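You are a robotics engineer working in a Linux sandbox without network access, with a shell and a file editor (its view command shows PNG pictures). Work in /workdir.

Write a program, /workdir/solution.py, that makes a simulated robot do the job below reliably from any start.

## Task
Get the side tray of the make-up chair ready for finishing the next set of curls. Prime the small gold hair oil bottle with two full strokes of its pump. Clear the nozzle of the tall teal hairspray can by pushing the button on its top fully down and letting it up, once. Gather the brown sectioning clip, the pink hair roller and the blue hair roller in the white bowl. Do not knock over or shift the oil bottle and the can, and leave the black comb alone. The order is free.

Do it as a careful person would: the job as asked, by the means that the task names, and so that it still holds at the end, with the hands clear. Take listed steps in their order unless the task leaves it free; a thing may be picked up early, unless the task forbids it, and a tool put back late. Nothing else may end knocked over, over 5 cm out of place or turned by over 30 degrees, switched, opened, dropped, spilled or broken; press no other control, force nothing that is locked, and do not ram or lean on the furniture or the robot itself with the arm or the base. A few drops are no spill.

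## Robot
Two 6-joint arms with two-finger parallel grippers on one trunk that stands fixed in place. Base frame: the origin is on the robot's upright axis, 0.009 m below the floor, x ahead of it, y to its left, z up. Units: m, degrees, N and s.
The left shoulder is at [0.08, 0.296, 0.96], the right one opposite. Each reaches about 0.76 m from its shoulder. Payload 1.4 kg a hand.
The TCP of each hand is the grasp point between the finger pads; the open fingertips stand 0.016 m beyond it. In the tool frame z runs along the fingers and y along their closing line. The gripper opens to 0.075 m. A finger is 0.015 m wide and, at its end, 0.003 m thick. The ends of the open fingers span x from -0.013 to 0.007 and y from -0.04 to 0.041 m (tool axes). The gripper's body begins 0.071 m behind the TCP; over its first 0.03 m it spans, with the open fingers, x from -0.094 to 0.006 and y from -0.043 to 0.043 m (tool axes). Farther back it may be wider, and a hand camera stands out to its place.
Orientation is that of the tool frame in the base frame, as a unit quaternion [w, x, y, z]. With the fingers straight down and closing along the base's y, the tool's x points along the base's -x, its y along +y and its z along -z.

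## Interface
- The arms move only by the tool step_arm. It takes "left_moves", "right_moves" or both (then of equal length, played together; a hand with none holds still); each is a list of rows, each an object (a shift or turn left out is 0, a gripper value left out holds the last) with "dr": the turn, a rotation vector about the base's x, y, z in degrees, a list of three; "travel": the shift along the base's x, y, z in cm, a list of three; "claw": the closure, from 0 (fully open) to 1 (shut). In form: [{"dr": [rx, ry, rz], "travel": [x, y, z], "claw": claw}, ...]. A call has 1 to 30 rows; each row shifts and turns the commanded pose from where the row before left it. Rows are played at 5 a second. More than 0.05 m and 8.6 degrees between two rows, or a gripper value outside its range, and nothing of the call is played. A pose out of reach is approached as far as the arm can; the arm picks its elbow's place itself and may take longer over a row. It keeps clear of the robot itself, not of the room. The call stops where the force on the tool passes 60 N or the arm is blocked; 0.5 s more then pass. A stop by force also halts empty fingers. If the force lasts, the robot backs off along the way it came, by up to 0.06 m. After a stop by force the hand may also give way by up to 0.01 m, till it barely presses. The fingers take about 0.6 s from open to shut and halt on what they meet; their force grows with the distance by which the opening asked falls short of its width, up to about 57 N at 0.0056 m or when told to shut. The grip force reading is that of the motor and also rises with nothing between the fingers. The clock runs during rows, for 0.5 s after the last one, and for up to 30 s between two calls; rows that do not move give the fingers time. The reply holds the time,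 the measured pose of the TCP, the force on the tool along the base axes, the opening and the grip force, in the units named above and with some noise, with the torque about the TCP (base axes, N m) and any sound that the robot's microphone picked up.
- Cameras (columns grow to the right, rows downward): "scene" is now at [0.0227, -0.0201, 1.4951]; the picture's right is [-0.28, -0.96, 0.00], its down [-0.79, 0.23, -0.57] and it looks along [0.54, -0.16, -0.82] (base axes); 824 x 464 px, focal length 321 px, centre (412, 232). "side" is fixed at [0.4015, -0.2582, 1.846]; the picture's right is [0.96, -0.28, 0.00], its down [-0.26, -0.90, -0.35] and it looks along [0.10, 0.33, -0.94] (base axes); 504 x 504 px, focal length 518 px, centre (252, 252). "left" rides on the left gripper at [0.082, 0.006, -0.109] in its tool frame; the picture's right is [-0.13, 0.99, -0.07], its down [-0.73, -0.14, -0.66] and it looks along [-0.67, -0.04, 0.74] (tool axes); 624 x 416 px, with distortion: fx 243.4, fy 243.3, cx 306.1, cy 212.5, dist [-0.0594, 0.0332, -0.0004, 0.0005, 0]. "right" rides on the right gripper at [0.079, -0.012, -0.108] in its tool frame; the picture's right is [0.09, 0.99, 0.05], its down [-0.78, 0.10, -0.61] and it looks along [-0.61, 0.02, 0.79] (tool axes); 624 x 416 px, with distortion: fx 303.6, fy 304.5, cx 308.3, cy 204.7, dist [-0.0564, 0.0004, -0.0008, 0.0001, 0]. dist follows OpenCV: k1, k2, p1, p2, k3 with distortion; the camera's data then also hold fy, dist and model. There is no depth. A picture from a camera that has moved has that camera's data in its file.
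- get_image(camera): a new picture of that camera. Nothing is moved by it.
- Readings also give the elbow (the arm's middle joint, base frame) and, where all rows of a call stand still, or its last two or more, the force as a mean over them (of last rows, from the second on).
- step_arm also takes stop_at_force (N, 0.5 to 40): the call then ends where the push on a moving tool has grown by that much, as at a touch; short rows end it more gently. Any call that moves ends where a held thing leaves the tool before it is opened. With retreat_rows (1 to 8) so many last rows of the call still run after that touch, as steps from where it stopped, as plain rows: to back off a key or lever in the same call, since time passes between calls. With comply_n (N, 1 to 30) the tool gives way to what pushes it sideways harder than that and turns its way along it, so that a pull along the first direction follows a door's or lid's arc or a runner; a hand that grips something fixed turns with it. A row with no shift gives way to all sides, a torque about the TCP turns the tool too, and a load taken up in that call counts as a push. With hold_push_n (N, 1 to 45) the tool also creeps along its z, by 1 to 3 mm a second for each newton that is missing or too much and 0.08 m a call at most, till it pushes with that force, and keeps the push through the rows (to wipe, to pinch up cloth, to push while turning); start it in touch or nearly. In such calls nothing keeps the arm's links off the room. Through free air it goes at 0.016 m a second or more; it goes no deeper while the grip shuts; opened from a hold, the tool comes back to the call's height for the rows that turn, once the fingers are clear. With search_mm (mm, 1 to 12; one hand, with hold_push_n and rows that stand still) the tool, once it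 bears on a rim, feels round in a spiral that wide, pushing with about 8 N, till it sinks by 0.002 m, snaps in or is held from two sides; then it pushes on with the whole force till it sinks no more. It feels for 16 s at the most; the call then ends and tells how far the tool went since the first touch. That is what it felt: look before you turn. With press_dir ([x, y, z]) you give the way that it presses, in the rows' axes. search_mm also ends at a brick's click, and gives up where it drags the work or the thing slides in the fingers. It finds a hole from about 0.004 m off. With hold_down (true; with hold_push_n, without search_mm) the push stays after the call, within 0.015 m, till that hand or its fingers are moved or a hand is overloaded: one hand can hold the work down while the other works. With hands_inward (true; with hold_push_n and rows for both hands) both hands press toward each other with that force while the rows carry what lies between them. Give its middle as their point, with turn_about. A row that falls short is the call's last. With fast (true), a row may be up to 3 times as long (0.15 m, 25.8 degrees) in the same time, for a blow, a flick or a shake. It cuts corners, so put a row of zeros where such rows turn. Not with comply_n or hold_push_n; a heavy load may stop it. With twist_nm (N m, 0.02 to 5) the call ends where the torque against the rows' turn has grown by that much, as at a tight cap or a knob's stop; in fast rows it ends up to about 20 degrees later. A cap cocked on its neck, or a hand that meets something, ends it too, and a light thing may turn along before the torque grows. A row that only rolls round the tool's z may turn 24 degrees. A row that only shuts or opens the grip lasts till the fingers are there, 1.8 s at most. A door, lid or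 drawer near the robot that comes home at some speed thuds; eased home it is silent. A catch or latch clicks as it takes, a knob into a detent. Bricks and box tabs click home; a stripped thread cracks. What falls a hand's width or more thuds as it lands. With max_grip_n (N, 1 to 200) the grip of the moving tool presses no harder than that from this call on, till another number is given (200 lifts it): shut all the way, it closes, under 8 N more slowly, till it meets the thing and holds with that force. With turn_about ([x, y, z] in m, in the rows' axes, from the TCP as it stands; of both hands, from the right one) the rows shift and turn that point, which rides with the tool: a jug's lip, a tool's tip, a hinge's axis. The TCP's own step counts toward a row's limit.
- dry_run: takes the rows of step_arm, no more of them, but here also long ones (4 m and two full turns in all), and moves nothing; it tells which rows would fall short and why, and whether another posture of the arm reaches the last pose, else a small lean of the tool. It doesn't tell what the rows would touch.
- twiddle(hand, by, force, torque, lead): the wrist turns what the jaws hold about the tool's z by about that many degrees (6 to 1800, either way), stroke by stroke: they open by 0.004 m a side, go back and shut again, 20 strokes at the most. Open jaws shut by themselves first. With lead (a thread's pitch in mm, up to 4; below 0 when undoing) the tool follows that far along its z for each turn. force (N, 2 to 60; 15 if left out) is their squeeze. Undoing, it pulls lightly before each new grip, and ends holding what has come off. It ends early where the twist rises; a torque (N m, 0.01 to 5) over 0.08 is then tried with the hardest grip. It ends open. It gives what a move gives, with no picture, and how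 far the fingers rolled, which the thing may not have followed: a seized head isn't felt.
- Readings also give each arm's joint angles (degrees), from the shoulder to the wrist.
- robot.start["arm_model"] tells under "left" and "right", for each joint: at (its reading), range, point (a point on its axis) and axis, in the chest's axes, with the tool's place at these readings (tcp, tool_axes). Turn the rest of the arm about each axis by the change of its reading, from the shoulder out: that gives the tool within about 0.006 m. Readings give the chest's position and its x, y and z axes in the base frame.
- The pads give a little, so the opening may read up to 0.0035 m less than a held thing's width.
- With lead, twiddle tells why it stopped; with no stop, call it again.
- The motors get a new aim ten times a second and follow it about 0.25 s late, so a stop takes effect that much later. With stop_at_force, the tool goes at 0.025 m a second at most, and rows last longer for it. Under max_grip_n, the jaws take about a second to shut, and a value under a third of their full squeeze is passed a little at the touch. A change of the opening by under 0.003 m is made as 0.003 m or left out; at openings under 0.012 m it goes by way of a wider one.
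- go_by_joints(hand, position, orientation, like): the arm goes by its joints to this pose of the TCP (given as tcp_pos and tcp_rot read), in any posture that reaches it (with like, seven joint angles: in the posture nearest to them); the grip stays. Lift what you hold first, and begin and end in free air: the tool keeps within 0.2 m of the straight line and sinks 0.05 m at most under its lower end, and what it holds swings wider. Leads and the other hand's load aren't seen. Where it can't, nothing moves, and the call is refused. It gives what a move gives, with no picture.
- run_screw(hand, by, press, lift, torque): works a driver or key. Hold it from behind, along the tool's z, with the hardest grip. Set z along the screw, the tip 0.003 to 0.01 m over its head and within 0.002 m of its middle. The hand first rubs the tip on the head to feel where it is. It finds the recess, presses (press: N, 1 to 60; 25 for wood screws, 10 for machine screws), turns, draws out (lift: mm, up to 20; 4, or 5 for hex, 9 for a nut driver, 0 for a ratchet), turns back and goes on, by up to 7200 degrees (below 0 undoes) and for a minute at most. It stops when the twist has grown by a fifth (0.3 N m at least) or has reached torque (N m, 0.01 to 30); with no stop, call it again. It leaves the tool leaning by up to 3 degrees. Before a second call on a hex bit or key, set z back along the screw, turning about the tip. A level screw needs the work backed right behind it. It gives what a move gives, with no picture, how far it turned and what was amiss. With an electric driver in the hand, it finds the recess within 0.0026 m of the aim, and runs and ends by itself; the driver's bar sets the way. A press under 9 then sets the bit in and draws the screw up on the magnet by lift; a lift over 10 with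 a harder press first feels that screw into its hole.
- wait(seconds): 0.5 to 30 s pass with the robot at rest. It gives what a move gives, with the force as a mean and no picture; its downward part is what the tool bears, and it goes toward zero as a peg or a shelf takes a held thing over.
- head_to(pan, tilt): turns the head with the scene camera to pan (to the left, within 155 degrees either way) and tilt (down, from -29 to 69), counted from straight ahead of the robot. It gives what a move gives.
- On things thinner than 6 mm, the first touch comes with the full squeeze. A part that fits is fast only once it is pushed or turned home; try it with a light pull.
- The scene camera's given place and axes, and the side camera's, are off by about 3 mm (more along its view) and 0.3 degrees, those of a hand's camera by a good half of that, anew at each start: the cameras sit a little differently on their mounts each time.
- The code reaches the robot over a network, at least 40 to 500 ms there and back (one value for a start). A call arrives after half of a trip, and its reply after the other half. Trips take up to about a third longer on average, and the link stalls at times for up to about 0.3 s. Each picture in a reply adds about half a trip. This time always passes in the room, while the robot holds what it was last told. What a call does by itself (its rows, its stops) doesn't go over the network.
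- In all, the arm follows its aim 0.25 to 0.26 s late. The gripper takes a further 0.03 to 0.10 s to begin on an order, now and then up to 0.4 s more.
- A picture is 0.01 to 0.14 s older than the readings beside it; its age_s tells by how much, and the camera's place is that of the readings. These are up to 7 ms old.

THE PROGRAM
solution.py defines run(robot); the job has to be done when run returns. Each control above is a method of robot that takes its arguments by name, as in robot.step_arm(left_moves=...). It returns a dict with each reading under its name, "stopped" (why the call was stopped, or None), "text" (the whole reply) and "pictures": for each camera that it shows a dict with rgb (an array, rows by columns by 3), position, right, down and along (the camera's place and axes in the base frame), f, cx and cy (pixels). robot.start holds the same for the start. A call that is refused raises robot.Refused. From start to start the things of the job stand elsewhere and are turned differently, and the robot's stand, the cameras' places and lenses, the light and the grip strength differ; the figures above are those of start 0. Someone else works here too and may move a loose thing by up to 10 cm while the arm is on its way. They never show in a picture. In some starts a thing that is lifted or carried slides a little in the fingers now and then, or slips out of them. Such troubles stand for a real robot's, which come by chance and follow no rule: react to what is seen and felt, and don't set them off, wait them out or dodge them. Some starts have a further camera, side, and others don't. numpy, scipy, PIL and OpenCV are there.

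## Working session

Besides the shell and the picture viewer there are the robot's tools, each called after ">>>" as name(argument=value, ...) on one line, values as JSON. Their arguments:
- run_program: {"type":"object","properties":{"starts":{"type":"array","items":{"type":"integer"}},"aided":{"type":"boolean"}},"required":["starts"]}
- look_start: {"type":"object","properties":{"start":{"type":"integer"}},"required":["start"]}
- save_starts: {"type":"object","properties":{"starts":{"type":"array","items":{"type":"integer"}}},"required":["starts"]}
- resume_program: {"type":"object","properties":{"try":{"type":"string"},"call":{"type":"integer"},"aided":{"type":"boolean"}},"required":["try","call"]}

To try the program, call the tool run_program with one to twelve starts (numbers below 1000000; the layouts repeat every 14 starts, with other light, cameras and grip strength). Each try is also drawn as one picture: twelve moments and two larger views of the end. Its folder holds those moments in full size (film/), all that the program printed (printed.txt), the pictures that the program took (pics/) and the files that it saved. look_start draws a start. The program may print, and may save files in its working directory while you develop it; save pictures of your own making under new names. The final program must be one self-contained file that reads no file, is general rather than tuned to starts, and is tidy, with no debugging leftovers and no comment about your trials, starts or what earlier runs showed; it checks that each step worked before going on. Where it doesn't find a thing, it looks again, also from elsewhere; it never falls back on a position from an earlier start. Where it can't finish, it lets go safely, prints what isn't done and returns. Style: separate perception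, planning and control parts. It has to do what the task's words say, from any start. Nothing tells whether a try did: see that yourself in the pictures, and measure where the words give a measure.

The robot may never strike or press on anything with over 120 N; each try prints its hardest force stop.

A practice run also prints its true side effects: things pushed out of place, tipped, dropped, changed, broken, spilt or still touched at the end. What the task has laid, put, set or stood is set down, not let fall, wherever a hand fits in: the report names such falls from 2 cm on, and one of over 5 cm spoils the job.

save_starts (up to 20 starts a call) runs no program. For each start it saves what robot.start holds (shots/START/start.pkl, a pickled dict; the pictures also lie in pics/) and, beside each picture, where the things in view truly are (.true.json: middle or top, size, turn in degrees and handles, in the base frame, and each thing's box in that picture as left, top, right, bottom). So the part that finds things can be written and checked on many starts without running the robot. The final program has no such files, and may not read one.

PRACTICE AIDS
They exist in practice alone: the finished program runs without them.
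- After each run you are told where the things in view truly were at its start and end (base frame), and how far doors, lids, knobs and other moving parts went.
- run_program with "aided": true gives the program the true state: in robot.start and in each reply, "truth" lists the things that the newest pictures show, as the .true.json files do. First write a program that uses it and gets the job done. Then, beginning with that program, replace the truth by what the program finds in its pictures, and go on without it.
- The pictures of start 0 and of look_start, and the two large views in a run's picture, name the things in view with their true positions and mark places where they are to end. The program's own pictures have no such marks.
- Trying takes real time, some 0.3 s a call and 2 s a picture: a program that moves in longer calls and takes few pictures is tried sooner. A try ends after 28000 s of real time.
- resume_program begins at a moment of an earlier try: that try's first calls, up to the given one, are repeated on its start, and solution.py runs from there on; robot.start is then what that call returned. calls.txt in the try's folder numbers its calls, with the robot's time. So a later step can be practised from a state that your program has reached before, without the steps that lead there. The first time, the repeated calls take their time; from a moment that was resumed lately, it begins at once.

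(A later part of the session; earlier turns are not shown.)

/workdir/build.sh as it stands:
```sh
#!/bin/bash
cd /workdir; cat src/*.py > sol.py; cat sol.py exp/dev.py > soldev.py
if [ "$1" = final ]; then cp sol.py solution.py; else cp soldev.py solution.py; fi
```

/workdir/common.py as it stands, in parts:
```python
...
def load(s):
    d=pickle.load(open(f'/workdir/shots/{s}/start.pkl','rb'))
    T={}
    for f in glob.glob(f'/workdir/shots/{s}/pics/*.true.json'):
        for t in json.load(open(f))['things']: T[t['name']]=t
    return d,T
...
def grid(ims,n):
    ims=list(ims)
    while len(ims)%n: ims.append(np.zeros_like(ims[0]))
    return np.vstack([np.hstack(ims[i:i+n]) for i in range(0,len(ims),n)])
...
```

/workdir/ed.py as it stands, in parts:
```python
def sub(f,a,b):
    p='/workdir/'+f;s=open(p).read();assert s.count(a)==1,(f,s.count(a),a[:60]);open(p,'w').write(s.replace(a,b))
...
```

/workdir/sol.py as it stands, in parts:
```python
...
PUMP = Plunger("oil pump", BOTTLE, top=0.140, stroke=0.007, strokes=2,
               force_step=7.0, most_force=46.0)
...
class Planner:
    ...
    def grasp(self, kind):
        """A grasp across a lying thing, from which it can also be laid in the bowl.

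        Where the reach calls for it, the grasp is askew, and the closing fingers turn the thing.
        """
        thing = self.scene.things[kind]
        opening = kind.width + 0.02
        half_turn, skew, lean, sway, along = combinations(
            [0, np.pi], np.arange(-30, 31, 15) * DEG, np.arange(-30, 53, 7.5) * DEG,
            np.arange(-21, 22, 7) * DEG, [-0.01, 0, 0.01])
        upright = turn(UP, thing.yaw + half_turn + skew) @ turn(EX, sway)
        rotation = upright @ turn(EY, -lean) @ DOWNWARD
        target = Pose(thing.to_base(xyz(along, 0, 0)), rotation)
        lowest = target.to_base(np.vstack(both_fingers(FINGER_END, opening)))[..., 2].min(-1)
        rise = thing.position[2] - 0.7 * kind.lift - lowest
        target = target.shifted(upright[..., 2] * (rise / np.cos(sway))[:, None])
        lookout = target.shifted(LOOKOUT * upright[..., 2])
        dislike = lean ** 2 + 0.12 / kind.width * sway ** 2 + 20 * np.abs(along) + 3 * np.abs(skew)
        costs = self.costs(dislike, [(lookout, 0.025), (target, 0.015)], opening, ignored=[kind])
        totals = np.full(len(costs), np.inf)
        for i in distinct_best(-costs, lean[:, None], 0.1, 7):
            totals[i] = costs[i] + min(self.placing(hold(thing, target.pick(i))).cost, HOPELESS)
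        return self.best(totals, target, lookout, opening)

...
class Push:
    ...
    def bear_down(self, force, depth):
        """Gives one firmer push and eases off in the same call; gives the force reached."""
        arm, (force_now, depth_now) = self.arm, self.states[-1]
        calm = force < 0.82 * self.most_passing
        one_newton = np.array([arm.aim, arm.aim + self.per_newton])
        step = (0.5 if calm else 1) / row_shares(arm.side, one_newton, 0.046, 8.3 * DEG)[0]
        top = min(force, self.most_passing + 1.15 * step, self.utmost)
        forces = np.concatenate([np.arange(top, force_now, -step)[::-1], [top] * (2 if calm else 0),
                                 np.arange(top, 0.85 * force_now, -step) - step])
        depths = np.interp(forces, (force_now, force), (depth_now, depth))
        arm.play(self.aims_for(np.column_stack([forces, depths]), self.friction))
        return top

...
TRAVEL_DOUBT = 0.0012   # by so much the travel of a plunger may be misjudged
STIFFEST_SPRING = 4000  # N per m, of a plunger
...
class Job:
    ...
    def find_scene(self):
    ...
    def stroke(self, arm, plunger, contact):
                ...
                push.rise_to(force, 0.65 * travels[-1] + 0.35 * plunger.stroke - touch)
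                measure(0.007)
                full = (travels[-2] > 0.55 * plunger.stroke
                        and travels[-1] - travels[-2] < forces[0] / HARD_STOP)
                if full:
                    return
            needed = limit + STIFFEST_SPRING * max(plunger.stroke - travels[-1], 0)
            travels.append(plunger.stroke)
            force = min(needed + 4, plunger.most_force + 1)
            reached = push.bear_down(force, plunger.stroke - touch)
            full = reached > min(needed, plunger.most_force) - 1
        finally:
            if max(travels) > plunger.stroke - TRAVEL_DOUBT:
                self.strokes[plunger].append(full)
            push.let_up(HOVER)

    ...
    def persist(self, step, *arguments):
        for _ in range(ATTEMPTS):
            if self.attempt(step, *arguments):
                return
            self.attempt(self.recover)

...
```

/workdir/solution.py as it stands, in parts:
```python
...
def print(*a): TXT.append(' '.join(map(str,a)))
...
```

>>> run_program(starts=[221,228], aided=true)

```text
start 221: the program ran to its end; ended at 57 s after 27 calls; force stops 0; side effects: hair oil pump was pressed out of turn; picture: runs/054_start221/film.png
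truly, at the start (base frame, m): oil pump middle [0.632, -0.168, 0.898], slid to -0.0 (shut 0.0, open 0.007); teal hairspray button middle [0.658, -0.109, 1.005], slid to -0.0 (shut 0.0, open 0.003); sectioning clip middle [0.479, 0.106, 0.775], turned -95.0 degrees; tint bowl middle [0.54, -0.039, 0.798], turned 92.0 degrees; small hair roller middle [0.44, 0.016, 0.782], turned 92.0 degrees; medium hair roller middle [0.39, 0.079, 0.785], turned 92.0 degrees; brown clip jaw middle [0.467, 0.106, 0.775], turned to -0.0 degrees (shut 0.0, open 32.0); hair oil bottle middle [0.63, -0.169, 0.827], turned 122.0 degrees; firm hold hairspray can middle [0.658, -0.109, 0.882], turned 64.0 degrees; tail comb middle [0.603, 0.067, 0.77], turned 132.0 degrees
truly, at the end (base frame, m): oil pump middle [0.63, -0.168, 0.898], slid to -0.0 (shut 0.0, open 0.007); teal hairspray button middle [0.658, -0.109, 1.005], slid to -0.0 (shut 0.0, open 0.003); sectioning clip middle [0.479, 0.106, 0.775], turned -95.0 degrees; tint bowl middle [0.54, -0.039, 0.798], turned 92.0 degrees; small hair roller middle [0.44, 0.016, 0.782], turned 92.0 degrees; medium hair roller middle [0.39, 0.079, 0.785], turned 92.0 degrees; firm hold hairspray can middle [0.658, -0.109, 0.882], turned 64.0 degrees; hair oil bottle middle [0.628, -0.169, 0.827], turned 122.0 degrees; tail comb middle [0.603, 0.067, 0.77], turned 132.0 degrees; brown clip jaw middle [0.467, 0.106, 0.775], turned to -0.0 degrees (shut 0.0, open 32.0)
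truly, parts that move: oil pump slides from 0 (shut) to 7 (open) mm: -0 at the start, -0 to 4.4 on the way, -0 at the end; teal hairspray button slides from 0 (shut) to 3 (open) mm: -0 at the start, -0 to -0 on the way, -0 at the end; brown clip jaw turns from 0 (shut) to 32 (open) degrees: -0 at the start, -0 to -0 on the way, -0 at the end
held 17.7 N: 1.3 mm
cut at the peak 28.2 N: 4.4 / 4.4 mm
held on for 2.7 s: 4.4 mm
Not done: (probe only)

start 228: the program ran to its end; ended at 61 s after 25 calls; force stops 0; side effects: hair oil pump was pressed out of turn; picture: runs/054_start228/film.png
truly, at the start (base frame, m): oil pump middle [0.538, -0.392, 0.901], slid to -0.0 (shut 0.0, open 0.007); teal hairspray button middle [0.569, -0.336, 1.007], slid to -0.0 (shut 0.0, open 0.003); sectioning clip middle [0.407, -0.113, 0.777], turned 139.0 degrees; tint bowl middle [0.458, -0.256, 0.801], turned 87.0 degrees; small hair roller middle [0.363, -0.192, 0.784], turned 87.0 degrees; medium hair roller middle [0.319, -0.125, 0.788], turned 87.0 degrees; hair oil bottle middle [0.536, -0.393, 0.83], turned 117.0 degrees; brown clip jaw middle [0.413, -0.103, 0.777], turned to -0.0 degrees (shut 0.0, open 32.0)
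truly, at the end (base frame, m): oil pump middle [0.538, -0.392, 0.901], slid to -0.0 (shut 0.0, open 0.007); teal hairspray button middle [0.569, -0.336, 1.007], slid to -0.0 (shut 0.0, open 0.003); sectioning clip middle [0.407, -0.113, 0.777], turned 139.0 degrees; tint bowl middle [0.458, -0.256, 0.801], turned 87.0 degrees; small hair roller middle [0.363, -0.192, 0.784], turned 87.0 degrees; medium hair roller middle [0.319, -0.125, 0.788], turned 87.0 degrees; firm hold hairspray can middle [0.569, -0.336, 0.884], turned 59.0 degrees; hair oil bottle middle [0.536, -0.393, 0.83], turned 117.0 degrees; tail comb middle [0.53, -0.156, 0.773], turned 127.0 degrees; brown clip jaw middle [0.413, -0.103, 0.777], turned to -0.0 degrees (shut 0.0, open 32.0)
truly, parts that move: oil pump slides from 0 (shut) to 7 (open) mm: -0 at the start, -0 to 5.2 on the way, -0 at the end; teal hairspray button slides from 0 (shut) to 3 (open) mm: -0 at the start, -0 to -0 on the way, -0 at the end; brown clip jaw turns from 0 (shut) to 32 (open) degrees: -0 at the start, -0 to -0 on the way, -0 at the end
held 24.1 N: 2.8 mm
cut at the peak 34.6 N: 5.2 / 5.2 mm
held on for 2.7 s: 5.2 mm
Not done: (probe only)
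```

```bash
cd /workdir && ./build.sh final && cat seq.py; ls runs/051_start241/pics/*.png | xargs -n1 basename | tail -16 | tr '\n' ' '; echo; ls runs/051_start238/pics/*.png | xargs -n1 basename | tail -26 | tr '\n' ' '; echo; grep -n go_by runs/051_start238/calls.txt; sed -n 122,153p runs/051_start241/calls.txt | tr '\n' ';'
python - <<'EOF'
from common import *
ims=[]
for d,n in (('051_start241',12),):
    for f in sorted(glob.glob(f'runs/{d}/pics/*.png'))[-n:]:
        a=cv2.resize(cv2.imread(f),(468,312),interpolation=cv2.INTER_AREA)
        cv2.putText(a,d[-3:]+' '+f.split('/')[-1],(4,16),0,.5,(0,255,255),2);ims.append(a)
cv2.imwrite('v/b.png',grid(ims,4))
EOF
```

```text
import sys,os
from common import *
ims=[]
for spec in sys.argv[1:]:
    run,a,n=spec.split(':')
    fs=[f for f in sorted(glob.glob(f'runs/{run}/pics/*.png')) if int(os.path.basename(f)[:3])>=int(a)][:int(n)]
    for f in fs:
        im=cv2.resize(cv2.imread(f),(270,180),interpolation=cv2.INTER_AREA);cv2.putText(im,run[9:]+' '+f.split('/')[-1][:-4],(4,16),0,.5,(0,255,255),1);ims.append(im)
cv2.imwrite('v/b.png',grid(ims,6))
117_left.png 119_left.png 123_left.png 126_left.png 129_left.png 135_left.png 146_left.png 148_left.png 151_left.png 153_left.png 162_left.png 165_left.png 167_left.png 173_left.png 184_left.png 186_left.png 
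062_right.png 067_right.png 069_right.png 072_right.png 078_right.png 082_right.png 084_right.png 091_right.png 104_right.png 106_right.png 109_right.png 117_right.png 127_right.png 130_right.png 132_right.png 135_right.png 144_right.png 146_right.png 149_right.png 152_right.png 155_right.png 157_right.png 159_right.png 165_right.png 175_right.png 177_right.png 
112:112 232.6 s go_by_joints
122 269.3 s step_arm;123 269.6 s get_image;124 272.8 s step_arm;125 274.6 s step_arm;126 276.2 s step_arm;127 279.2 s step_arm;128 280.8 s step_arm;129 283.6 s step_arm;130 287.8 s step_arm;131 288.1 s get_image;132 297.0 s step_arm;133 297.2 s get_image;134 302.4 s step_arm;135 302.7 s get_image;136 306.1 s step_arm;137 309.1 s step_arm;138 312.9 s step_arm;139 318.9 s step_arm;140 319.2 s get_image;141 322.1 s step_arm;142 323.9 s step_arm;143 325.5 s step_arm;144 327.6 s step_arm;145 329.8 s step_arm;146 332.1 s step_arm;147 334.0 s step_arm;148 335.6 s step_arm;149 338.8 s step_arm;150 339.1 s get_image;151 342.4 s step_arm;152 342.6 s get_image;153 348.9 s step_arm;
```

View /workdir/v/b.png

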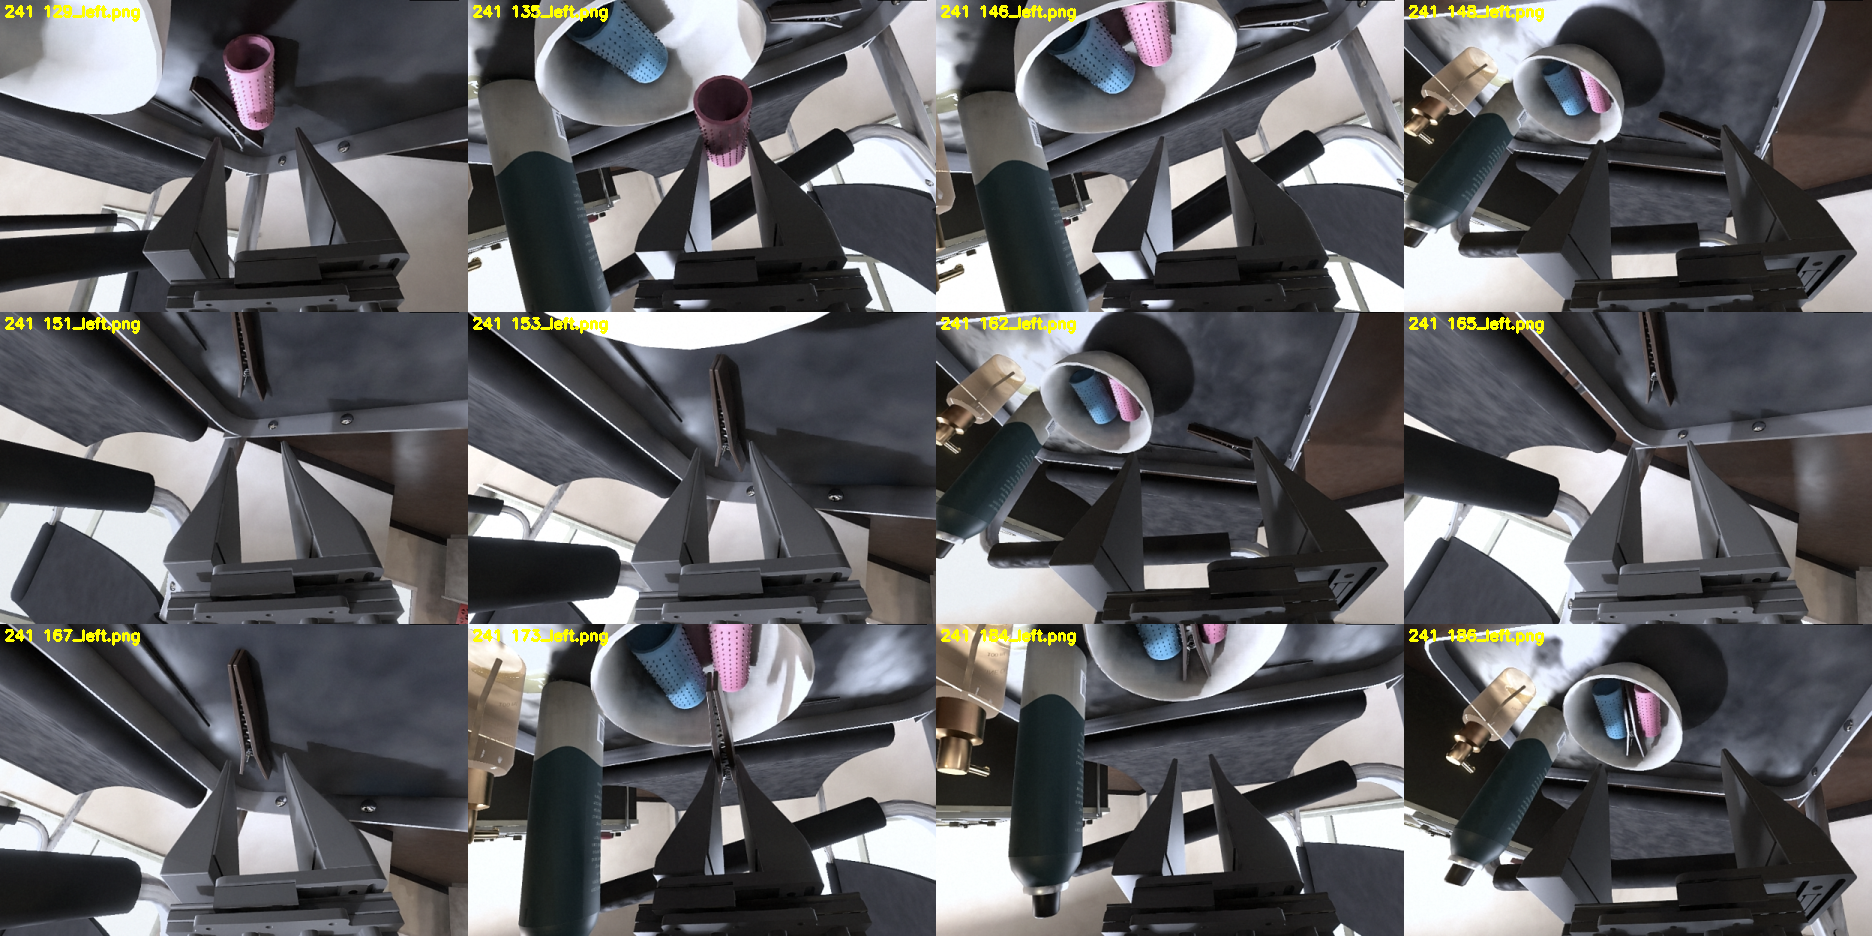

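```bash
cd /workdir && python - <<'EOF'
from common import *
ims=[]
for d in ('050_start213','049_start227'):
    for f in sorted(glob.glob(f'runs/{d}/g?.png'))[:4]:
        im=cv2.imread(f)
        if im.shape[:2]==(416,624): im=im[60:280,170:500]
        a=cv2.resize(im,(390,260),interpolation=cv2.INTER_CUBIC);a=(255*(a/255.)**.6).astype(np.uint8)
        cv2.putText(a,d[-3:]+' '+f.split('/')[-1],(4,16),0,.5,(0,255,255),2);ims.append(a)
for n in (130,132,135,144):
    a=cv2.resize(cv2.imread(f'runs/051_start238/pics/{n}_right.png'),(390,260),interpolation=cv2.INTER_AREA)
    cv2.putText(a,f'238 {n}',(4,16),0,.5,(0,255,255),2);ims.append(a)
cv2.imwrite('v/b.png',grid(ims,4))
EOF
sed -n 102,118p runs/051_start238/calls.txt | tr '\n' ';'
```

```text
102 205.6 s get_image;103 209.5 s step_arm;104 209.6 s get_image;105 218.0 s step_arm;106 218.1 s get_image;107 223.7 s step_arm;108 223.8 s get_image;109 226.7 s step_arm;110 229.3 s step_arm;111 231.7 s step_arm;112 232.6 s go_by_joints;113 234.0 s step_arm;114 236.2 s step_arm;115 238.4 s step_arm;116 238.5 s get_image;117 246.2 s step_arm;118 246.3 s get_image;
```

View /workdir/v/b.png

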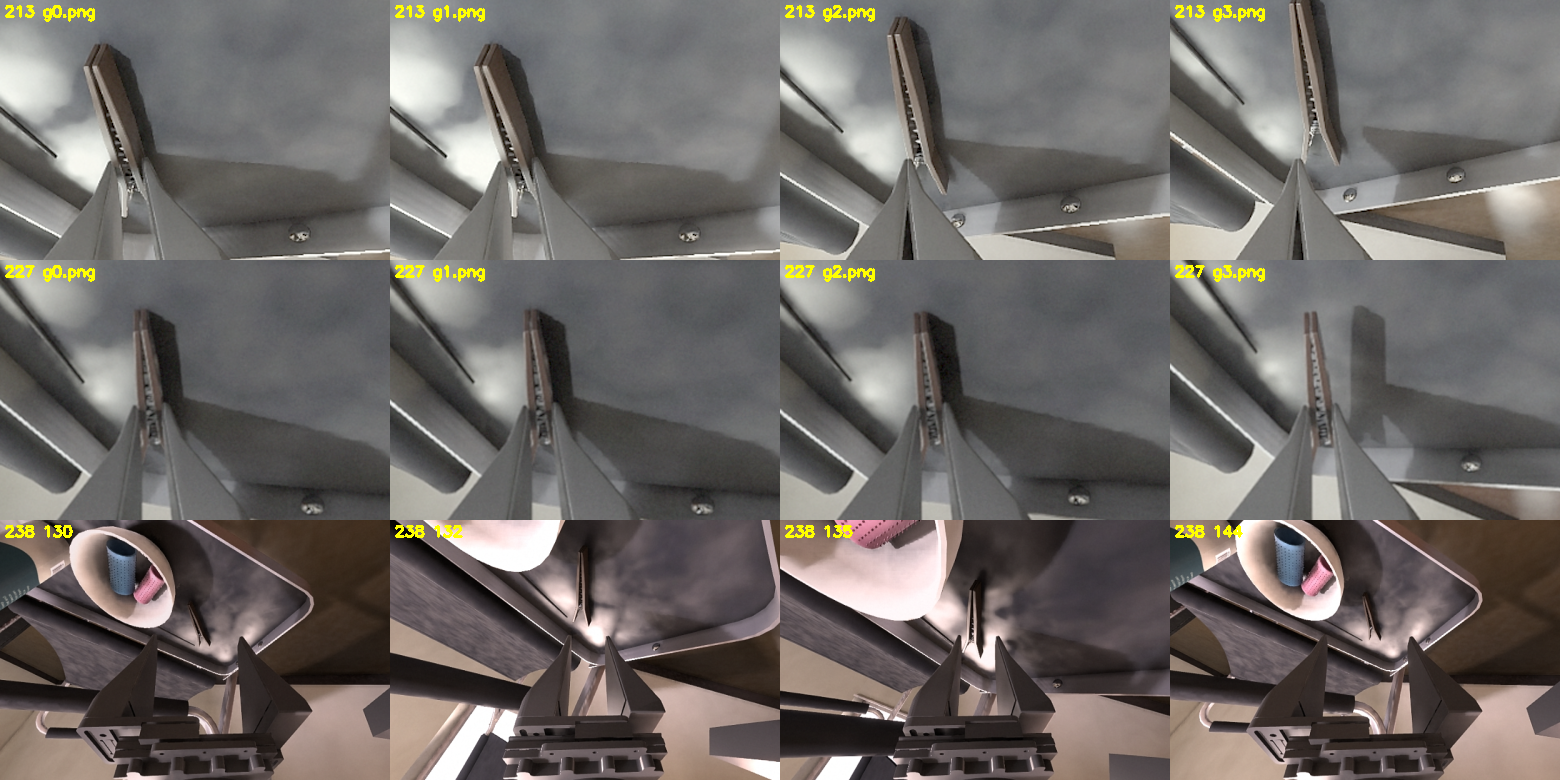

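```bash
cd /workdir && for r in 033_* 035_* 036_* 037_* 038_* 039_* 041_*; do :; done; for n in 034 036 037 038 039 041; do d=$(ls -d runs/${n}_* | head -1); echo "== $d"; grep -nE "calm|JOINT_TRAIL =|hold = |\[top\]" $d/solution.py | head -5 | cut -c1-170; done; echo; grep -h -B1 -E "blocked" runs/03[2-9]*/dev.txt runs/04*/dev.txt | sed -E 's/ +/ /g' | cut -c1-170 | head -30; cat ed.py
```

```text
== runs/034_start42
372:JOINT_TRAIL = 28.5 * DEG
1459:        calm = force < 0.82 * self.most_passing
1461:        step = (0.5 if calm else 1) / row_shares(arm.side, one_newton, 0.046, 8.3 * DEG)[0]
1463:        forces = np.concatenate([np.arange(top, force_now, -step)[::-1], [top] * (2 if calm else 0),
== runs/036_start28
372:JOINT_TRAIL = 28.5 * DEG
1460:        calm = force < 0.82 * self.most_passing
1462:        step = (0.5 if calm else 1) / row_shares(arm.side, one_newton, 0.046, 8.3 * DEG)[0]
1464:        forces = np.concatenate([np.arange(top, force_now, -step)[::-1], [top] * (2 if calm else 0),
== runs/037_start33
372:JOINT_TRAIL = 28.5 * DEG
1463:        calm = force < 0.82 * self.most_passing
1465:        step = (0.5 if calm else 1) / row_shares(arm.side, one_newton, 0.046, 8.3 * DEG)[0]
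1467:        forces = np.concatenate([np.arange(top, force_now, -step)[::-1], [top] * (2 if calm else 0),
== runs/038_start45
372:JOINT_TRAIL = 28.5 * DEG
1476:        calm = force < 0.82 * self.most_passing
1478:        step = (0.5 if calm else 1) / row_shares(arm.side, one_newton, 0.046, 8.3 * DEG)[0]
1480:        forces = np.concatenate([np.arange(top, force_now, -step)[::-1], [top] * (2 if calm else 0),
== runs/039_start47
372:JOINT_TRAIL = 28.5 * DEG
1482:        calm = force < 0.82 * self.most_passing
1484:        step = (0.5 if calm else 1) / row_shares(arm.side, one_newton, 0.046, 8.3 * DEG)[0]
1486:        forces = np.concatenate([np.arange(top, force_now, -step)[::-1], [top] * (2 if calm else 0),
== runs/041_start59
372:JOINT_TRAIL = 28.5 * DEG
1485:        calm = force < 0.82 * self.most_passing
1487:        step = (0.5 if calm else 1) / row_shares(arm.side, one_newton, 0.046, 8.3 * DEG)[0]
1489:        forces = np.concatenate([np.arange(top, force_now, -step)[::-1], [top] * (2 if calm else 0),

 #40 back_off
work: stopped in row 11 (right hand): the arm was blocked (hand on something outside); the commanded pose is now the measured one
--
 #34 push 0.0/37,48 F [2.43, -1.75, 37.47] lag [ 0.1 -0.7 -0.1 0.4 -0.1 -0.2] [(-0.0, [0.573, -0.353, 0.913])]
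work: stopped in row 8 (right hand): the arm was blocked (hand on something outside); the commanded pose is now the measured one
--
 #64 back_off
stopped in row 7 (right hand): the arm was blocked (hand on something outside); the commanded pose is now the measured o
 #64 push 0.0/18,32 F [-0.38, -0.83, 18.98] lag [-0. -1.1 0.3 -1. 0.1 0.2] [(-0.0, [0.73, 0.006, 1.015])]
work: stopped in row 7 (right hand): the arm was blocked (hand on something outside); the commanded pose is now the measured one
def sub(f,a,b):
    p='/workdir/'+f;s=open(p).read();assert s.count(a)==1,(f,s.count(a),a[:60]);open(p,'w').write(s.replace(a,b))
def between(f,a,b,new):
    p='/workdir/'+f;s=open(p).read();assert s.count(a)==1,(f,s.count(a),a);i=s.index(a);j=s.index(b,i+1) if b else len(s);open(p,'w').write(s[:i]+new+s[j:])
H,S,A,V,SC,P,C,T=['src/'+x for x in '00_head.py 10_shapes.py 12_arm_model.py 20_vision.py 25_scene.py 30_planning.py 40_control.py 50_task.py'.split()]
```

```bash
cd /workdir && cp -r src exp/src_final_a && python - <<'EOF'
from ed import *
sub(P,"""        rise = thing.position[2] - 0.7 * kind.lift - lowest
""","""        depth = 0.7 * kind.lift + 0.0055 * np.abs(sway)     # leaning aside raises one finger
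        rise = thing.position[2] - depth - lowest
""")
sub(C,"""        top = min(force, self.most_passing + 1.15 * step, self.utmost)
        forces = np.concatenate([np.arange(top, force_now, -step)[::-1], [top] * (2 if calm else 0),
""","""        briefest = self.most_passing + 1.15 * step
        top = min(force, briefest, self.utmost)
        dwell = min(int(2 * (briefest - top) / step), 2)
        forces = np.concatenate([np.arange(top, force_now, -step)[::-1], [top] * dwell,
""")
sub(T,"""            force = min(needed + 4, plunger.most_force + 1)
""","""            force = min(needed + STIFFEST_SPRING * TRAVEL_DOUBT, plunger.most_force) + 1
""")
EOF
sed -i 's/briefest/most_brief/g' src/40_control.py
./build.sh && cat >> solution.py <<'EOF'

def _do(self):
    self.find_scene()
    self.persist(self.work,PUMP)
    print('strokes',[bool(s) for s in self.strokes[PUMP]])
Job.do=_do
Job.undone=lambda s:['(pump only)']
EOF
diff sol.py exp/final_a.py
```

```text
1219,1220c1219
<         depth = 0.7 * kind.lift + 0.0055 * np.abs(sway)     # leaning aside raises one finger
<         rise = thing.position[2] - depth - lowest
---
>         rise = thing.position[2] - 0.7 * kind.lift - lowest
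1499,1502c1498,1499
<         most_brief = self.most_passing + 1.15 * step
<         top = min(force, most_brief, self.utmost)
<         dwell = min(int(2 * (most_brief - top) / step), 2)
<         forces = np.concatenate([np.arange(top, force_now, -step)[::-1], [top] * dwell,
---
>         top = min(force, self.most_passing + 1.15 * step, self.utmost)
>         forces = np.concatenate([np.arange(top, force_now, -step)[::-1], [top] * (2 if calm else 0),
1738c1735
<             force = min(needed + STIFFEST_SPRING * TRAVEL_DOUBT, plunger.most_force) + 1
---
>             force = min(needed + 4, plunger.most_force + 1)
```

>>> run_program(starts=[212,217,221,228,232,241], aided=true)

```text
start 212: the program ran to its end; ended at 77 s after 43 calls; force stops 0; side effects: none; picture: runs/055_start212/film.png
truly, at the start (base frame, m): oil pump middle [0.707, -0.054, 0.899], slid to -0.0 (shut 0.0, open 0.007); teal hairspray button middle [0.73, 0.006, 1.006], slid to -0.0 (shut 0.0, open 0.003); sectioning clip middle [0.568, 0.211, 0.776], turned 137.0 degrees; tint bowl middle [0.608, 0.069, 0.8], turned 96.0 degrees; small hair roller middle [0.504, 0.117, 0.783], turned 96.0 degrees; medium hair roller middle [0.45, 0.177, 0.787], turned 96.0 degrees; brown clip jaw middle [0.575, 0.22, 0.776], turned to -0.0 degrees (shut 0.0, open 32.0); tail comb middle [0.664, 0.179, 0.771], turned 136.0 degrees; hair oil bottle middle [0.706, -0.056, 0.828], turned 126.0 degrees; firm hold hairspray can middle [0.73, 0.006, 0.883], turned 68.0 degrees
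truly, at the end (base frame, m): oil pump middle [0.717, -0.048, 0.899], slid to -0.0 (shut 0.0, open 0.007); teal hairspray button middle [0.73, 0.006, 1.006], slid to -0.0 (shut 0.0, open 0.003); sectioning clip middle [0.568, 0.211, 0.776], turned 137.0 degrees; tint bowl middle [0.608, 0.069, 0.8], turned 96.0 degrees; small hair roller middle [0.504, 0.117, 0.783], turned 96.0 degrees; medium hair roller middle [0.45, 0.177, 0.787], turned 96.0 degrees; firm hold hairspray can middle [0.73, 0.006, 0.883], turned 68.0 degrees; hair oil bottle middle [0.715, -0.049, 0.828], turned 127.0 degrees; tail comb middle [0.664, 0.179, 0.771], turned 136.0 degrees; brown clip jaw middle [0.575, 0.22, 0.776], turned to -0.0 degrees (shut 0.0, open 32.0)
truly, parts that move: oil pump slides from 0 (shut) to 7 (open) mm: -0 at the start, -0 to 1.4 on the way, -0 at the end; teal hairspray button slides from 0 (shut) to 3 (open) mm: -0 at the start, -0 to -0 on the way, -0 at the end; brown clip jaw turns from 0 (shut) to 32 (open) degrees: -0 at the start, -0 to -0 on the way, -0 at the end
work: stopped in row 7 (right hand): the arm was blocked (hand on something outside); the commanded pose is now the measured one
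work: stopped in row 7 (right hand): the arm was blocked (hand on something outside); the commanded pose is now the measured one
strokes [False, False]
Not done: (pump only)

start 217: the program ran to its end; ended at 112 s after 53 calls; force stops 0; side effects: none; picture: runs/055_start217/film.png
truly, at the start (base frame, m): oil pump middle [0.515, -0.094, 0.897], slid to -0.0 (shut 0.0, open 0.007); teal hairspray button middle [0.539, -0.035, 1.004], slid to -0.0 (shut 0.0, open 0.003); sectioning clip middle [0.364, 0.156, 0.773], turned -93.0 degrees; tint bowl middle [0.419, 0.032, 0.797], turned 94.0 degrees; small hair roller middle [0.317, 0.083, 0.78], turned 94.0 degrees; medium hair roller middle [0.265, 0.145, 0.784], turned 94.0 degrees; brown clip jaw middle [0.353, 0.156, 0.773], turned to -0.0 degrees (shut 0.0, open 32.0); hair oil bottle middle [0.513, -0.095, 0.826], turned 124.0 degrees; tail comb middle [0.478, 0.14, 0.769], turned 134.0 degrees; firm hold hairspray can middle [0.539, -0.035, 0.88], turned 66.0 degrees; make-up chair middle [0.671, 0.255, 0.615], turned 48.0 degrees
truly, at the end (base frame, m): oil pump middle [0.515, -0.094, 0.897], slid to -0.0 (shut 0.0, open 0.007); teal hairspray button middle [0.539, -0.035, 1.004], slid to -0.0 (shut 0.0, open 0.003); sectioning clip middle [0.364, 0.156, 0.773], turned -93.0 degrees; tint bowl middle [0.419, 0.032, 0.797], turned 94.0 degrees; small hair roller middle [0.317, 0.083, 0.78], turned 94.0 degrees; medium hair roller middle [0.265, 0.145, 0.784], turned 94.0 degrees; firm hold hairspray can middle [0.539, -0.035, 0.88], turned 66.0 degrees; hair oil bottle middle [0.513, -0.095, 0.826], turned 124.0 degrees; tail comb middle [0.478, 0.14, 0.769], turned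 134.0 degrees; brown clip jaw middle [0.353, 0.156, 0.773], turned to -0.0 degrees (shut 0.0, open 32.0)
truly, parts that move: oil pump slides from 0 (shut) to 7 (open) mm: -0 at the start, -0 to 6.4 on the way, -0 at the end; teal hairspray button slides from 0 (shut) to 3 (open) mm: -0 at the start, -0 to -0 on the way, -0 at the end; brown clip jaw turns from 0 (shut) to 32 (open) degrees: -0 at the start, -0 to -0 on the way, -0 at the end
strokes [True, True]
Not done: (pump only)

start 221: the program ran to its end; ended at 90 s after 46 calls; force stops 0; side effects: none; picture: runs/055_start221/film.png
truly, at the start (base frame, m): oil pump middle [0.632, -0.168, 0.898], slid to -0.0 (shut 0.0, open 0.007); teal hairspray button middle [0.658, -0.109, 1.005], slid to -0.0 (shut 0.0, open 0.003); sectioning clip middle [0.479, 0.106, 0.775], turned -95.0 degrees; tint bowl middle [0.54, -0.039, 0.798], turned 92.0 degrees; small hair roller middle [0.44, 0.016, 0.782], turned 92.0 degrees; medium hair roller middle [0.39, 0.079, 0.785], turned 92.0 degrees; brown clip jaw middle [0.467, 0.106, 0.775], turned to -0.0 degrees (shut 0.0, open 32.0); hair oil bottle middle [0.63, -0.169, 0.827], turned 122.0 degrees; firm hold hairspray can middle [0.658, -0.109, 0.882], turned 64.0 degrees; tail comb middle [0.603, 0.067, 0.77], turned 132.0 degrees
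truly, at the end (base frame, m): oil pump middle [0.63, -0.168, 0.898], slid to -0.0 (shut 0.0, open 0.007); teal hairspray button middle [0.658, -0.109, 1.005], slid to -0.0 (shut 0.0, open 0.003); sectioning clip middle [0.479, 0.106, 0.775], turned -95.0 degrees; tint bowl middle [0.54, -0.039, 0.798], turned 92.0 degrees; small hair roller middle [0.44, 0.016, 0.782], turned 92.0 degrees; medium hair roller middle [0.39, 0.079, 0.785], turned 92.0 degrees; firm hold hairspray can middle [0.658, -0.109, 0.882], turned 64.0 degrees; hair oil bottle middle [0.628, -0.169, 0.827], turned 122.0 degrees; tail comb middle [0.603, 0.067, 0.77], turned 132.0 degrees; brown clip jaw middle [0.467, 0.106, 0.775], turned to -0.0 degrees (shut 0.0, open 32.0)
truly, parts that move: oil pump slides from 0 (shut) to 7 (open) mm: -0 at the start, -0 to 4.5 on the way, -0 at the end; teal hairspray button slides from 0 (shut) to 3 (open) mm: -0 at the start, -0 to -0 on the way, -0 at the end; brown clip jaw turns from 0 (shut) to 32 (open) degrees: -0 at the start, -0 to -0 on the way, -0 at the end
strokes [True, True]
Not done: (pump only)

start 228: the program ran to its end; ended at 107 s after 54 calls; force stops 0; side effects: none; picture: runs/055_start228/film.png
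truly, at the start (base frame, m): oil pump middle [0.538, -0.392, 0.901], slid to -0.0 (shut 0.0, open 0.007); teal hairspray button middle [0.569, -0.336, 1.007], slid to -0.0 (shut 0.0, open 0.003); sectioning clip middle [0.407, -0.113, 0.777], turned 139.0 degrees; tint bowl middle [0.458, -0.256, 0.801], turned 87.0 degrees; small hair roller middle [0.363, -0.192, 0.784], turned 87.0 degrees; medium hair roller middle [0.319, -0.125, 0.788], turned 87.0 degrees; hair oil bottle middle [0.536, -0.393, 0.83], turned 117.0 degrees; brown clip jaw middle [0.413, -0.103, 0.777], turned to -0.0 degrees (shut 0.0, open 32.0)
truly, at the end (base frame, m): oil pump middle [0.538, -0.392, 0.901], slid to -0.0 (shut 0.0, open 0.007); teal hairspray button middle [0.569, -0.336, 1.007], slid to -0.0 (shut 0.0, open 0.003); sectioning clip middle [0.407, -0.113, 0.777], turned 139.0 degrees; tint bowl middle [0.458, -0.256, 0.801], turned 87.0 degrees; small hair roller middle [0.363, -0.192, 0.784], turned 87.0 degrees; medium hair roller middle [0.319, -0.125, 0.788], turned 87.0 degrees; firm hold hairspray can middle [0.569, -0.336, 0.884], turned 59.0 degrees; hair oil bottle middle [0.536, -0.393, 0.83], turned 117.0 degrees; tail comb middle [0.53, -0.156, 0.773], turned 127.0 degrees; brown clip jaw middle [0.413, -0.103, 0.777], turned to -0.0 degrees (shut 0.0, open 32.0)
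truly, parts that move: oil pump slides from 0 (shut) to 7 (open) mm: -0 at the start, -0 to 5.6 on the way, -0 at the end; teal hairspray button slides from 0 (shut) to 3 (open) mm: -0 at the start, -0 to -0 on the way, -0 at the end; brown clip jaw turns from 0 (shut) to 32 (open) degrees: -0 at the start, -0 to -0 on the way, -0 at the end
strokes [True, True]
Not done: (pump only)

start 232: the program ran to its end; ended at 104 s after 50 calls; force stops 0; side effects: none; picture: runs/055_start232/film.png
truly, at the start (base frame, m): oil pump middle [0.577, -0.354, 0.904], slid to -0.0 (shut 0.0, open 0.007); teal hairspray button middle [0.611, -0.299, 1.01], slid to -0.0 (shut 0.0, open 0.003); sectioning clip middle [0.478, -0.097, 0.78], turned -26.0 degrees; tint bowl middle [0.504, -0.213, 0.804], turned 84.0 degrees; small hair roller middle [0.413, -0.145, 0.787], turned 84.0 degrees; medium hair roller middle [0.372, -0.076, 0.791], turned 84.0 degrees; brown clip jaw middle [0.474, -0.107, 0.78], turned to -0.0 degrees (shut 0.0, open 32.0); hair oil bottle middle [0.575, -0.355, 0.832], turned 114.0 degrees
truly, at the end (base frame, m): oil pump middle [0.575, -0.353, 0.904], slid to -0.0 (shut 0.0, open 0.007); teal hairspray button middle [0.611, -0.299, 1.01], slid to -0.0 (shut 0.0, open 0.003); sectioning clip middle [0.478, -0.097, 0.78], turned -26.0 degrees; tint bowl middle [0.504, -0.213, 0.804], turned 84.0 degrees; small hair roller middle [0.413, -0.145, 0.787], turned 84.0 degrees; medium hair roller middle [0.372, -0.076, 0.791], turned 84.0 degrees; firm hold hairspray can middle [0.611, -0.299, 0.887], turned 56.0 degrees; hair oil bottle middle [0.573, -0.354, 0.832], turned 114.0 degrees; tail comb middle [0.581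, -0.117, 0.775], turned 124.0 degrees; brown clip jaw middle [0.474, -0.107, 0.78], turned to -0.0 degrees (shut 0.0, open 32.0)
truly, parts that move: oil pump slides from 0 (shut) to 7 (open) mm: -0 at the start, -0 to 5.9 on the way, -0 at the end; teal hairspray button slides from 0 (shut) to 3 (open) mm: -0 at the start, -0 to -0 on the way, -0 at the end; brown clip jaw turns from 0 (shut) to 32 (open) degrees: -0 at the start, -0 to -0 on the way, -0 at the end
strokes [True, True]
Not done: (pump only)

start 241: the program ran to its end; ended at 104 s after 51 calls; force stops 0; side effects: none; picture: runs/055_start241/film.png
truly, at the start (base frame, m): oil pump middle [0.562, -0.165, 0.889], slid to -0.0 (shut 0.0, open 0.007); teal hairspray button middle [0.621, -0.138, 0.996], slid to -0.0 (shut 0.0, open 0.003); sectioning clip middle [0.638, 0.147, 0.766], turned 69.0 degrees; tint bowl middle [0.578, -0.007, 0.789], turned 51.0 degrees; small hair roller middle [0.539, 0.1, 0.773], turned 51.0 degrees; medium hair roller middle [0.542, 0.18, 0.776], turned 51.0 degrees; hair oil bottle middle [0.56, -0.164, 0.818], turned 81.0 degrees; firm hold hairspray can middle [0.621, -0.138, 0.872], turned 23.0 degrees; brown clip jaw middle [0.649, 0.144, 0.766], turned to -0.0 degrees (shut 0.0, open 32.0); tail comb middle [0.695, 0.031, 0.761], turned 91.0 degrees
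truly, at the end (base frame, m): oil pump middle [0.562, -0.165, 0.889], slid to -0.0 (shut 0.0, open 0.007); teal hairspray button middle [0.621, -0.138, 0.996], slid to -0.0 (shut 0.0, open 0.003); sectioning clip middle [0.638, 0.147, 0.766], turned 69.0 degrees; tint bowl middle [0.578, -0.007, 0.789], turned 51.0 degrees; small hair roller middle [0.539, 0.1, 0.773], turned 51.0 degrees; medium hair roller middle [0.542, 0.18, 0.776], turned 51.0 degrees; firm hold hairspray can middle [0.621, -0.138, 0.872], turned 23.0 degrees; hair oil bottle middle [0.56, -0.165, 0.818], turned 81.0 degrees; tail comb middle [0.695, 0.031, 0.761], turned 91.0 degrees; brown clip jaw middle [0.649, 0.144, 0.766], turned to -0.0 degrees (shut 0.0, open 32.0)
truly, parts that move: oil pump slides from 0 (shut) to 7 (open) mm: -0 at the start, -0 to 6.3 on the way, -0 at the end; teal hairspray button slides from 0 (shut) to 3 (open) mm: -0 at the start, -0 to -0 on the way, -0 at the end; brown clip jaw turns from 0 (shut) to 32 (open) degrees: -0 at the start, -0 to -0 on the way, -0 at the end
strokes [True, True]
Not done: (pump only)
```

```bash
cd /workdir && for d in runs/055_*; do echo "== $d"; grep push $d/dev.txt | grep -B1 '\*' | grep -v '^--' | sed -E 's/ +/ /g; s/lag \[[^]]*\]//; s/F \[[^]]*\]//; s/, \[0\.[0-9]+, [^]]*\]\)\]//' | tr '\n' ' '; echo; done
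```

```text
== runs/055_start212

== runs/055_start217
 #24 push 34.1/34,45   [(0.0064  #26 push 39.9*39.87/34,45   [(0.0037  #46 push 34.2/34,47   [(0.0064  #48 push 40.0*39.97/34,47   [(0.0039 
== runs/055_start221
 #20 push 28.3/28,57   [(0.0045  #22 push 40.5*40.49/28,57   [(0.0026  #39 push 28.3/28,57   [(0.0045  #41 push 40.7*40.67/28,57   [(0.0025 
== runs/055_start228
 #23 push 34.4/34,51   [(0.0053  #25 push 45.5*45.53/34,51   [(0.0036  #46 push 34.7/35,52   [(0.0056  #48 push 44.1*44.06/35,52   [(0.0036 
== runs/055_start232
 #22 push 33.4/33,51   [(0.0059  #24 push 42.3*42.33/33,51   [(0.004  #43 push 33.3/33,51   [(0.0056  #45 push 43.5*43.51/33,51   [(0.0041 
== runs/055_start241
 #22 push 33.5/34,49   [(0.0063  #24 push 39.3*39.33/34,49   [(0.0046  #44 push 33.5/34,49   [(0.0063  #46 push 39.3*39.33/34,49   [(0.0044 
```

```bash
cd /workdir && grep -E "push|plan" runs/055_start212/dev.txt | sed -E 's/ +/ /g; s/, \[0\.[0-9]+, [^]]*\]\)\]//' | cut -c1-150 | head -9; python - <<'EOF'
import pickle,glob,numpy as np
np.set_printoptions(suppress=True,linewidth=200)
for d in ['runs/055_start212']+sorted(glob.glob('runs/04[3-5]_start212')):
    L=pickle.load(open(d+'/log.pkl','rb'))
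    for i,(n,k,o) in enumerate(L[:70]):
        if n=='step_arm' and 'right_moves' in k:
            z=np.array([r['travel'][2] for r in k['right_moves']])
            if z.min()<-2.5 and z.max()>2.5: print(d[5:],i,z.round(1),'BLOCKED' if o['stopped'] else 'ok')
EOF
grep -h extra runs/04[3-5]*/dev.txt
```

```text
plan right cost 11.75 at [ 0.698 -0.068 0.918] tilt 81 q [ 6. 80. 34. -8. -53. 78.] 0.1s
plan right cost 0.82 at [0.497 0.03 0.917] tilt 30 q [ 36. 48. 54. 49. -7. -12.] 0.0s
plan right cost 13.90 at [ 0.695 -0.052 0.918] tilt 81 q [ 33. 81. 34. -7. 48. -82.] 0.1s
plan right cost 13.95 at [ 0.696 -0.051 0.917] tilt 81 q [ 34. 82. 32. -5. 49. -80.] 0.1s
 #13 push 0.0/18,32 F [-11.41, -7.82, 2.45] lag [-0.1 0.9 -0.2 -0.2 -0.2 0. ] [(-0.0
 #15 push 5.9/18,32 F [-1.28, -1.61, 7.17] lag [-0. 3.9 1.3 6.5 -1.1 1.9] [(-0.0
 #17 push 11.8/18,32 F [-2.79, -2.07, 13.77] lag [-0. 6.5 3.1 11.9 -2.5 3.5] [(-0.0
 #19 push 17.6/18,32 F [2.62, 1.27, 18.37] lag [-0. 8.8 5.9 15.5 -3.9 4.5] [(0.0014
 #22 push 0.0/18,32 F [2.62, 1.27, 18.37] lag [-0.1 -1.3 0.6 -0.5 -0. -0.2] [(-0.0
055_start212 21 [-1.8 -3.8 -3.5 -3.1 -2.7  2.7  3.1  3.5  3.8  4.   4.2  0.   0. ] BLOCKED
055_start212 41 [-3.1 -3.8 -3.4 -3.1 -2.7  2.7  3.1  3.4  3.8  4.   4.2  0.   0. ] BLOCKED
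043_start212 32 [-0.3 -3.9 -3.6 -3.2 -2.8  2.8  3.2  3.6  3.9  4.1  0.   0. ] ok
043_start212 50 [-0.2 -3.9 -3.6 -3.2 -2.9  2.9  3.2  3.6  3.9  4.1  0.   0. ] ok
045_start212 24 [-1.  -3.9 -3.5 -3.2 -2.8  2.8  3.2  3.5  3.9  4.1  0.   0. ] ok
045_start212 43 [-2.1 -3.8 -3.5 -3.1 -2.7  2.7  3.1  3.5  3.8  4.   4.2  0.   0. ] ok
045_start212 63 [-3.1 -3.7 -3.4 -3.  -2.6  2.6  3.   3.4  3.7  4.   4.2  0.   0. ] BLOCKED
extra 1.0 passing 32.4 step 4.50 top 36.9 utmost 75 peak row 5 max 0.0468 7.20
extra 1.25 passing 32.4 step 4.49 top 38.0 utmost 73 peak row 5 max 0.0466 7.19
extra 1.5 passing 32.5 step 4.49 top 39.2 utmost 74 peak row 5 max 0.0467 7.19
```

```bash
cd /workdir && python - <<'EOF'
from ed import *
sub(C,"self.most_passing + 1.15 * step","self.most_passing + 0.95 * step")
EOF
./build.sh && cat >> solution.py <<'EOF'

def _do(self):
    self.find_scene()
    self.persist(self.work,PUMP)
    print('strokes',[bool(s) for s in self.strokes[PUMP]])
Job.do=_do
Job.undone=lambda s:['(pump only)']
EOF
sed -n '/def bear_down/,/return top/p' sol.py
```

```text
    def bear_down(self, force, depth):
        """Gives one firmer push and eases off in the same call; gives the force reached."""
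        arm, (force_now, depth_now) = self.arm, self.states[-1]
        calm = force < 0.82 * self.most_passing
        one_newton = np.array([arm.aim, arm.aim + self.per_newton])
        step = (0.5 if calm else 1) / row_shares(arm.side, one_newton, 0.046, 8.3 * DEG)[0]
        most_brief = self.most_passing + 0.95 * step
        top = min(force, most_brief, self.utmost)
        dwell = min(int(2 * (most_brief - top) / step), 2)
        forces = np.concatenate([np.arange(top, force_now, -step)[::-1], [top] * dwell,
                                 np.arange(top, 0.85 * force_now, -step) - step])
        depths = np.interp(forces, (force_now, force), (depth_now, depth))
        arm.play(self.aims_for(np.column_stack([forces, depths]), self.friction))
        return top
```

>>> run_program(starts=[212], aided=true)

```text
start 212: the program ran to its end; ended at 89 s after 46 calls; force stops 0; side effects: none; picture: runs/056_start212/film.png
truly, at the start (base frame, m): oil pump middle [0.707, -0.054, 0.899], slid to -0.0 (shut 0.0, open 0.007); teal hairspray button middle [0.73, 0.006, 1.006], slid to -0.0 (shut 0.0, open 0.003); sectioning clip middle [0.568, 0.211, 0.776], turned 137.0 degrees; tint bowl middle [0.608, 0.069, 0.8], turned 96.0 degrees; small hair roller middle [0.504, 0.117, 0.783], turned 96.0 degrees; medium hair roller middle [0.45, 0.177, 0.787], turned 96.0 degrees; brown clip jaw middle [0.575, 0.22, 0.776], turned to -0.0 degrees (shut 0.0, open 32.0); tail comb middle [0.664, 0.179, 0.771], turned 136.0 degrees; hair oil bottle middle [0.706, -0.056, 0.828], turned 126.0 degrees; firm hold hairspray can middle [0.73, 0.006, 0.883], turned 68.0 degrees
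truly, at the end (base frame, m): oil pump middle [0.707, -0.054, 0.899], slid to -0.0 (shut 0.0, open 0.007); teal hairspray button middle [0.73, 0.006, 1.006], slid to -0.0 (shut 0.0, open 0.003); sectioning clip middle [0.568, 0.211, 0.776], turned 137.0 degrees; tint bowl middle [0.608, 0.069, 0.8], turned 96.0 degrees; small hair roller middle [0.504, 0.117, 0.783], turned 96.0 degrees; medium hair roller middle [0.45, 0.177, 0.787], turned 96.0 degrees; firm hold hairspray can middle [0.73, 0.006, 0.883], turned 68.0 degrees; hair oil bottle middle [0.705, -0.055, 0.828], turned 125.0 degrees; tail comb middle [0.664, 0.179, 0.771], turned 136.0 degrees; brown clip jaw middle [0.575, 0.22, 0.776], turned to -0.0 degrees (shut 0.0, open 32.0)
truly, parts that move: oil pump slides from 0 (shut) to 7 (open) mm: -0 at the start, -0 to 1.3 on the way, -0 at the end; teal hairspray button slides from 0 (shut) to 3 (open) mm: -0 at the start, -0 to -0 on the way, -0 at the end; brown clip jaw turns from 0 (shut) to 32 (open) degrees: -0 at the start, -0 to -0 on the way, -0 at the end
strokes [False, False]
Not done: (pump only)
```

```bash
cd /workdir && ./build.sh final && cp solution.py exp/final_b.py && md5sum solution.py && diff solution.py exp/final_a.py | grep -c '^<'; awk 'length>100' solution.py | wc -l; grep -nE "open\(|pickle|truth|imwrite" solution.py; tail -6 solution.py
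```

```text
e69ccf2e4e67518dcb03d0fcd787cd5b  solution.py
7
0

def run(robot):
    job = Job(robot)
    job.do()
    lacks = job.undone()
    print("Not done: " + "; ".join(lacks) if lacks else "The tray is ready.")
```

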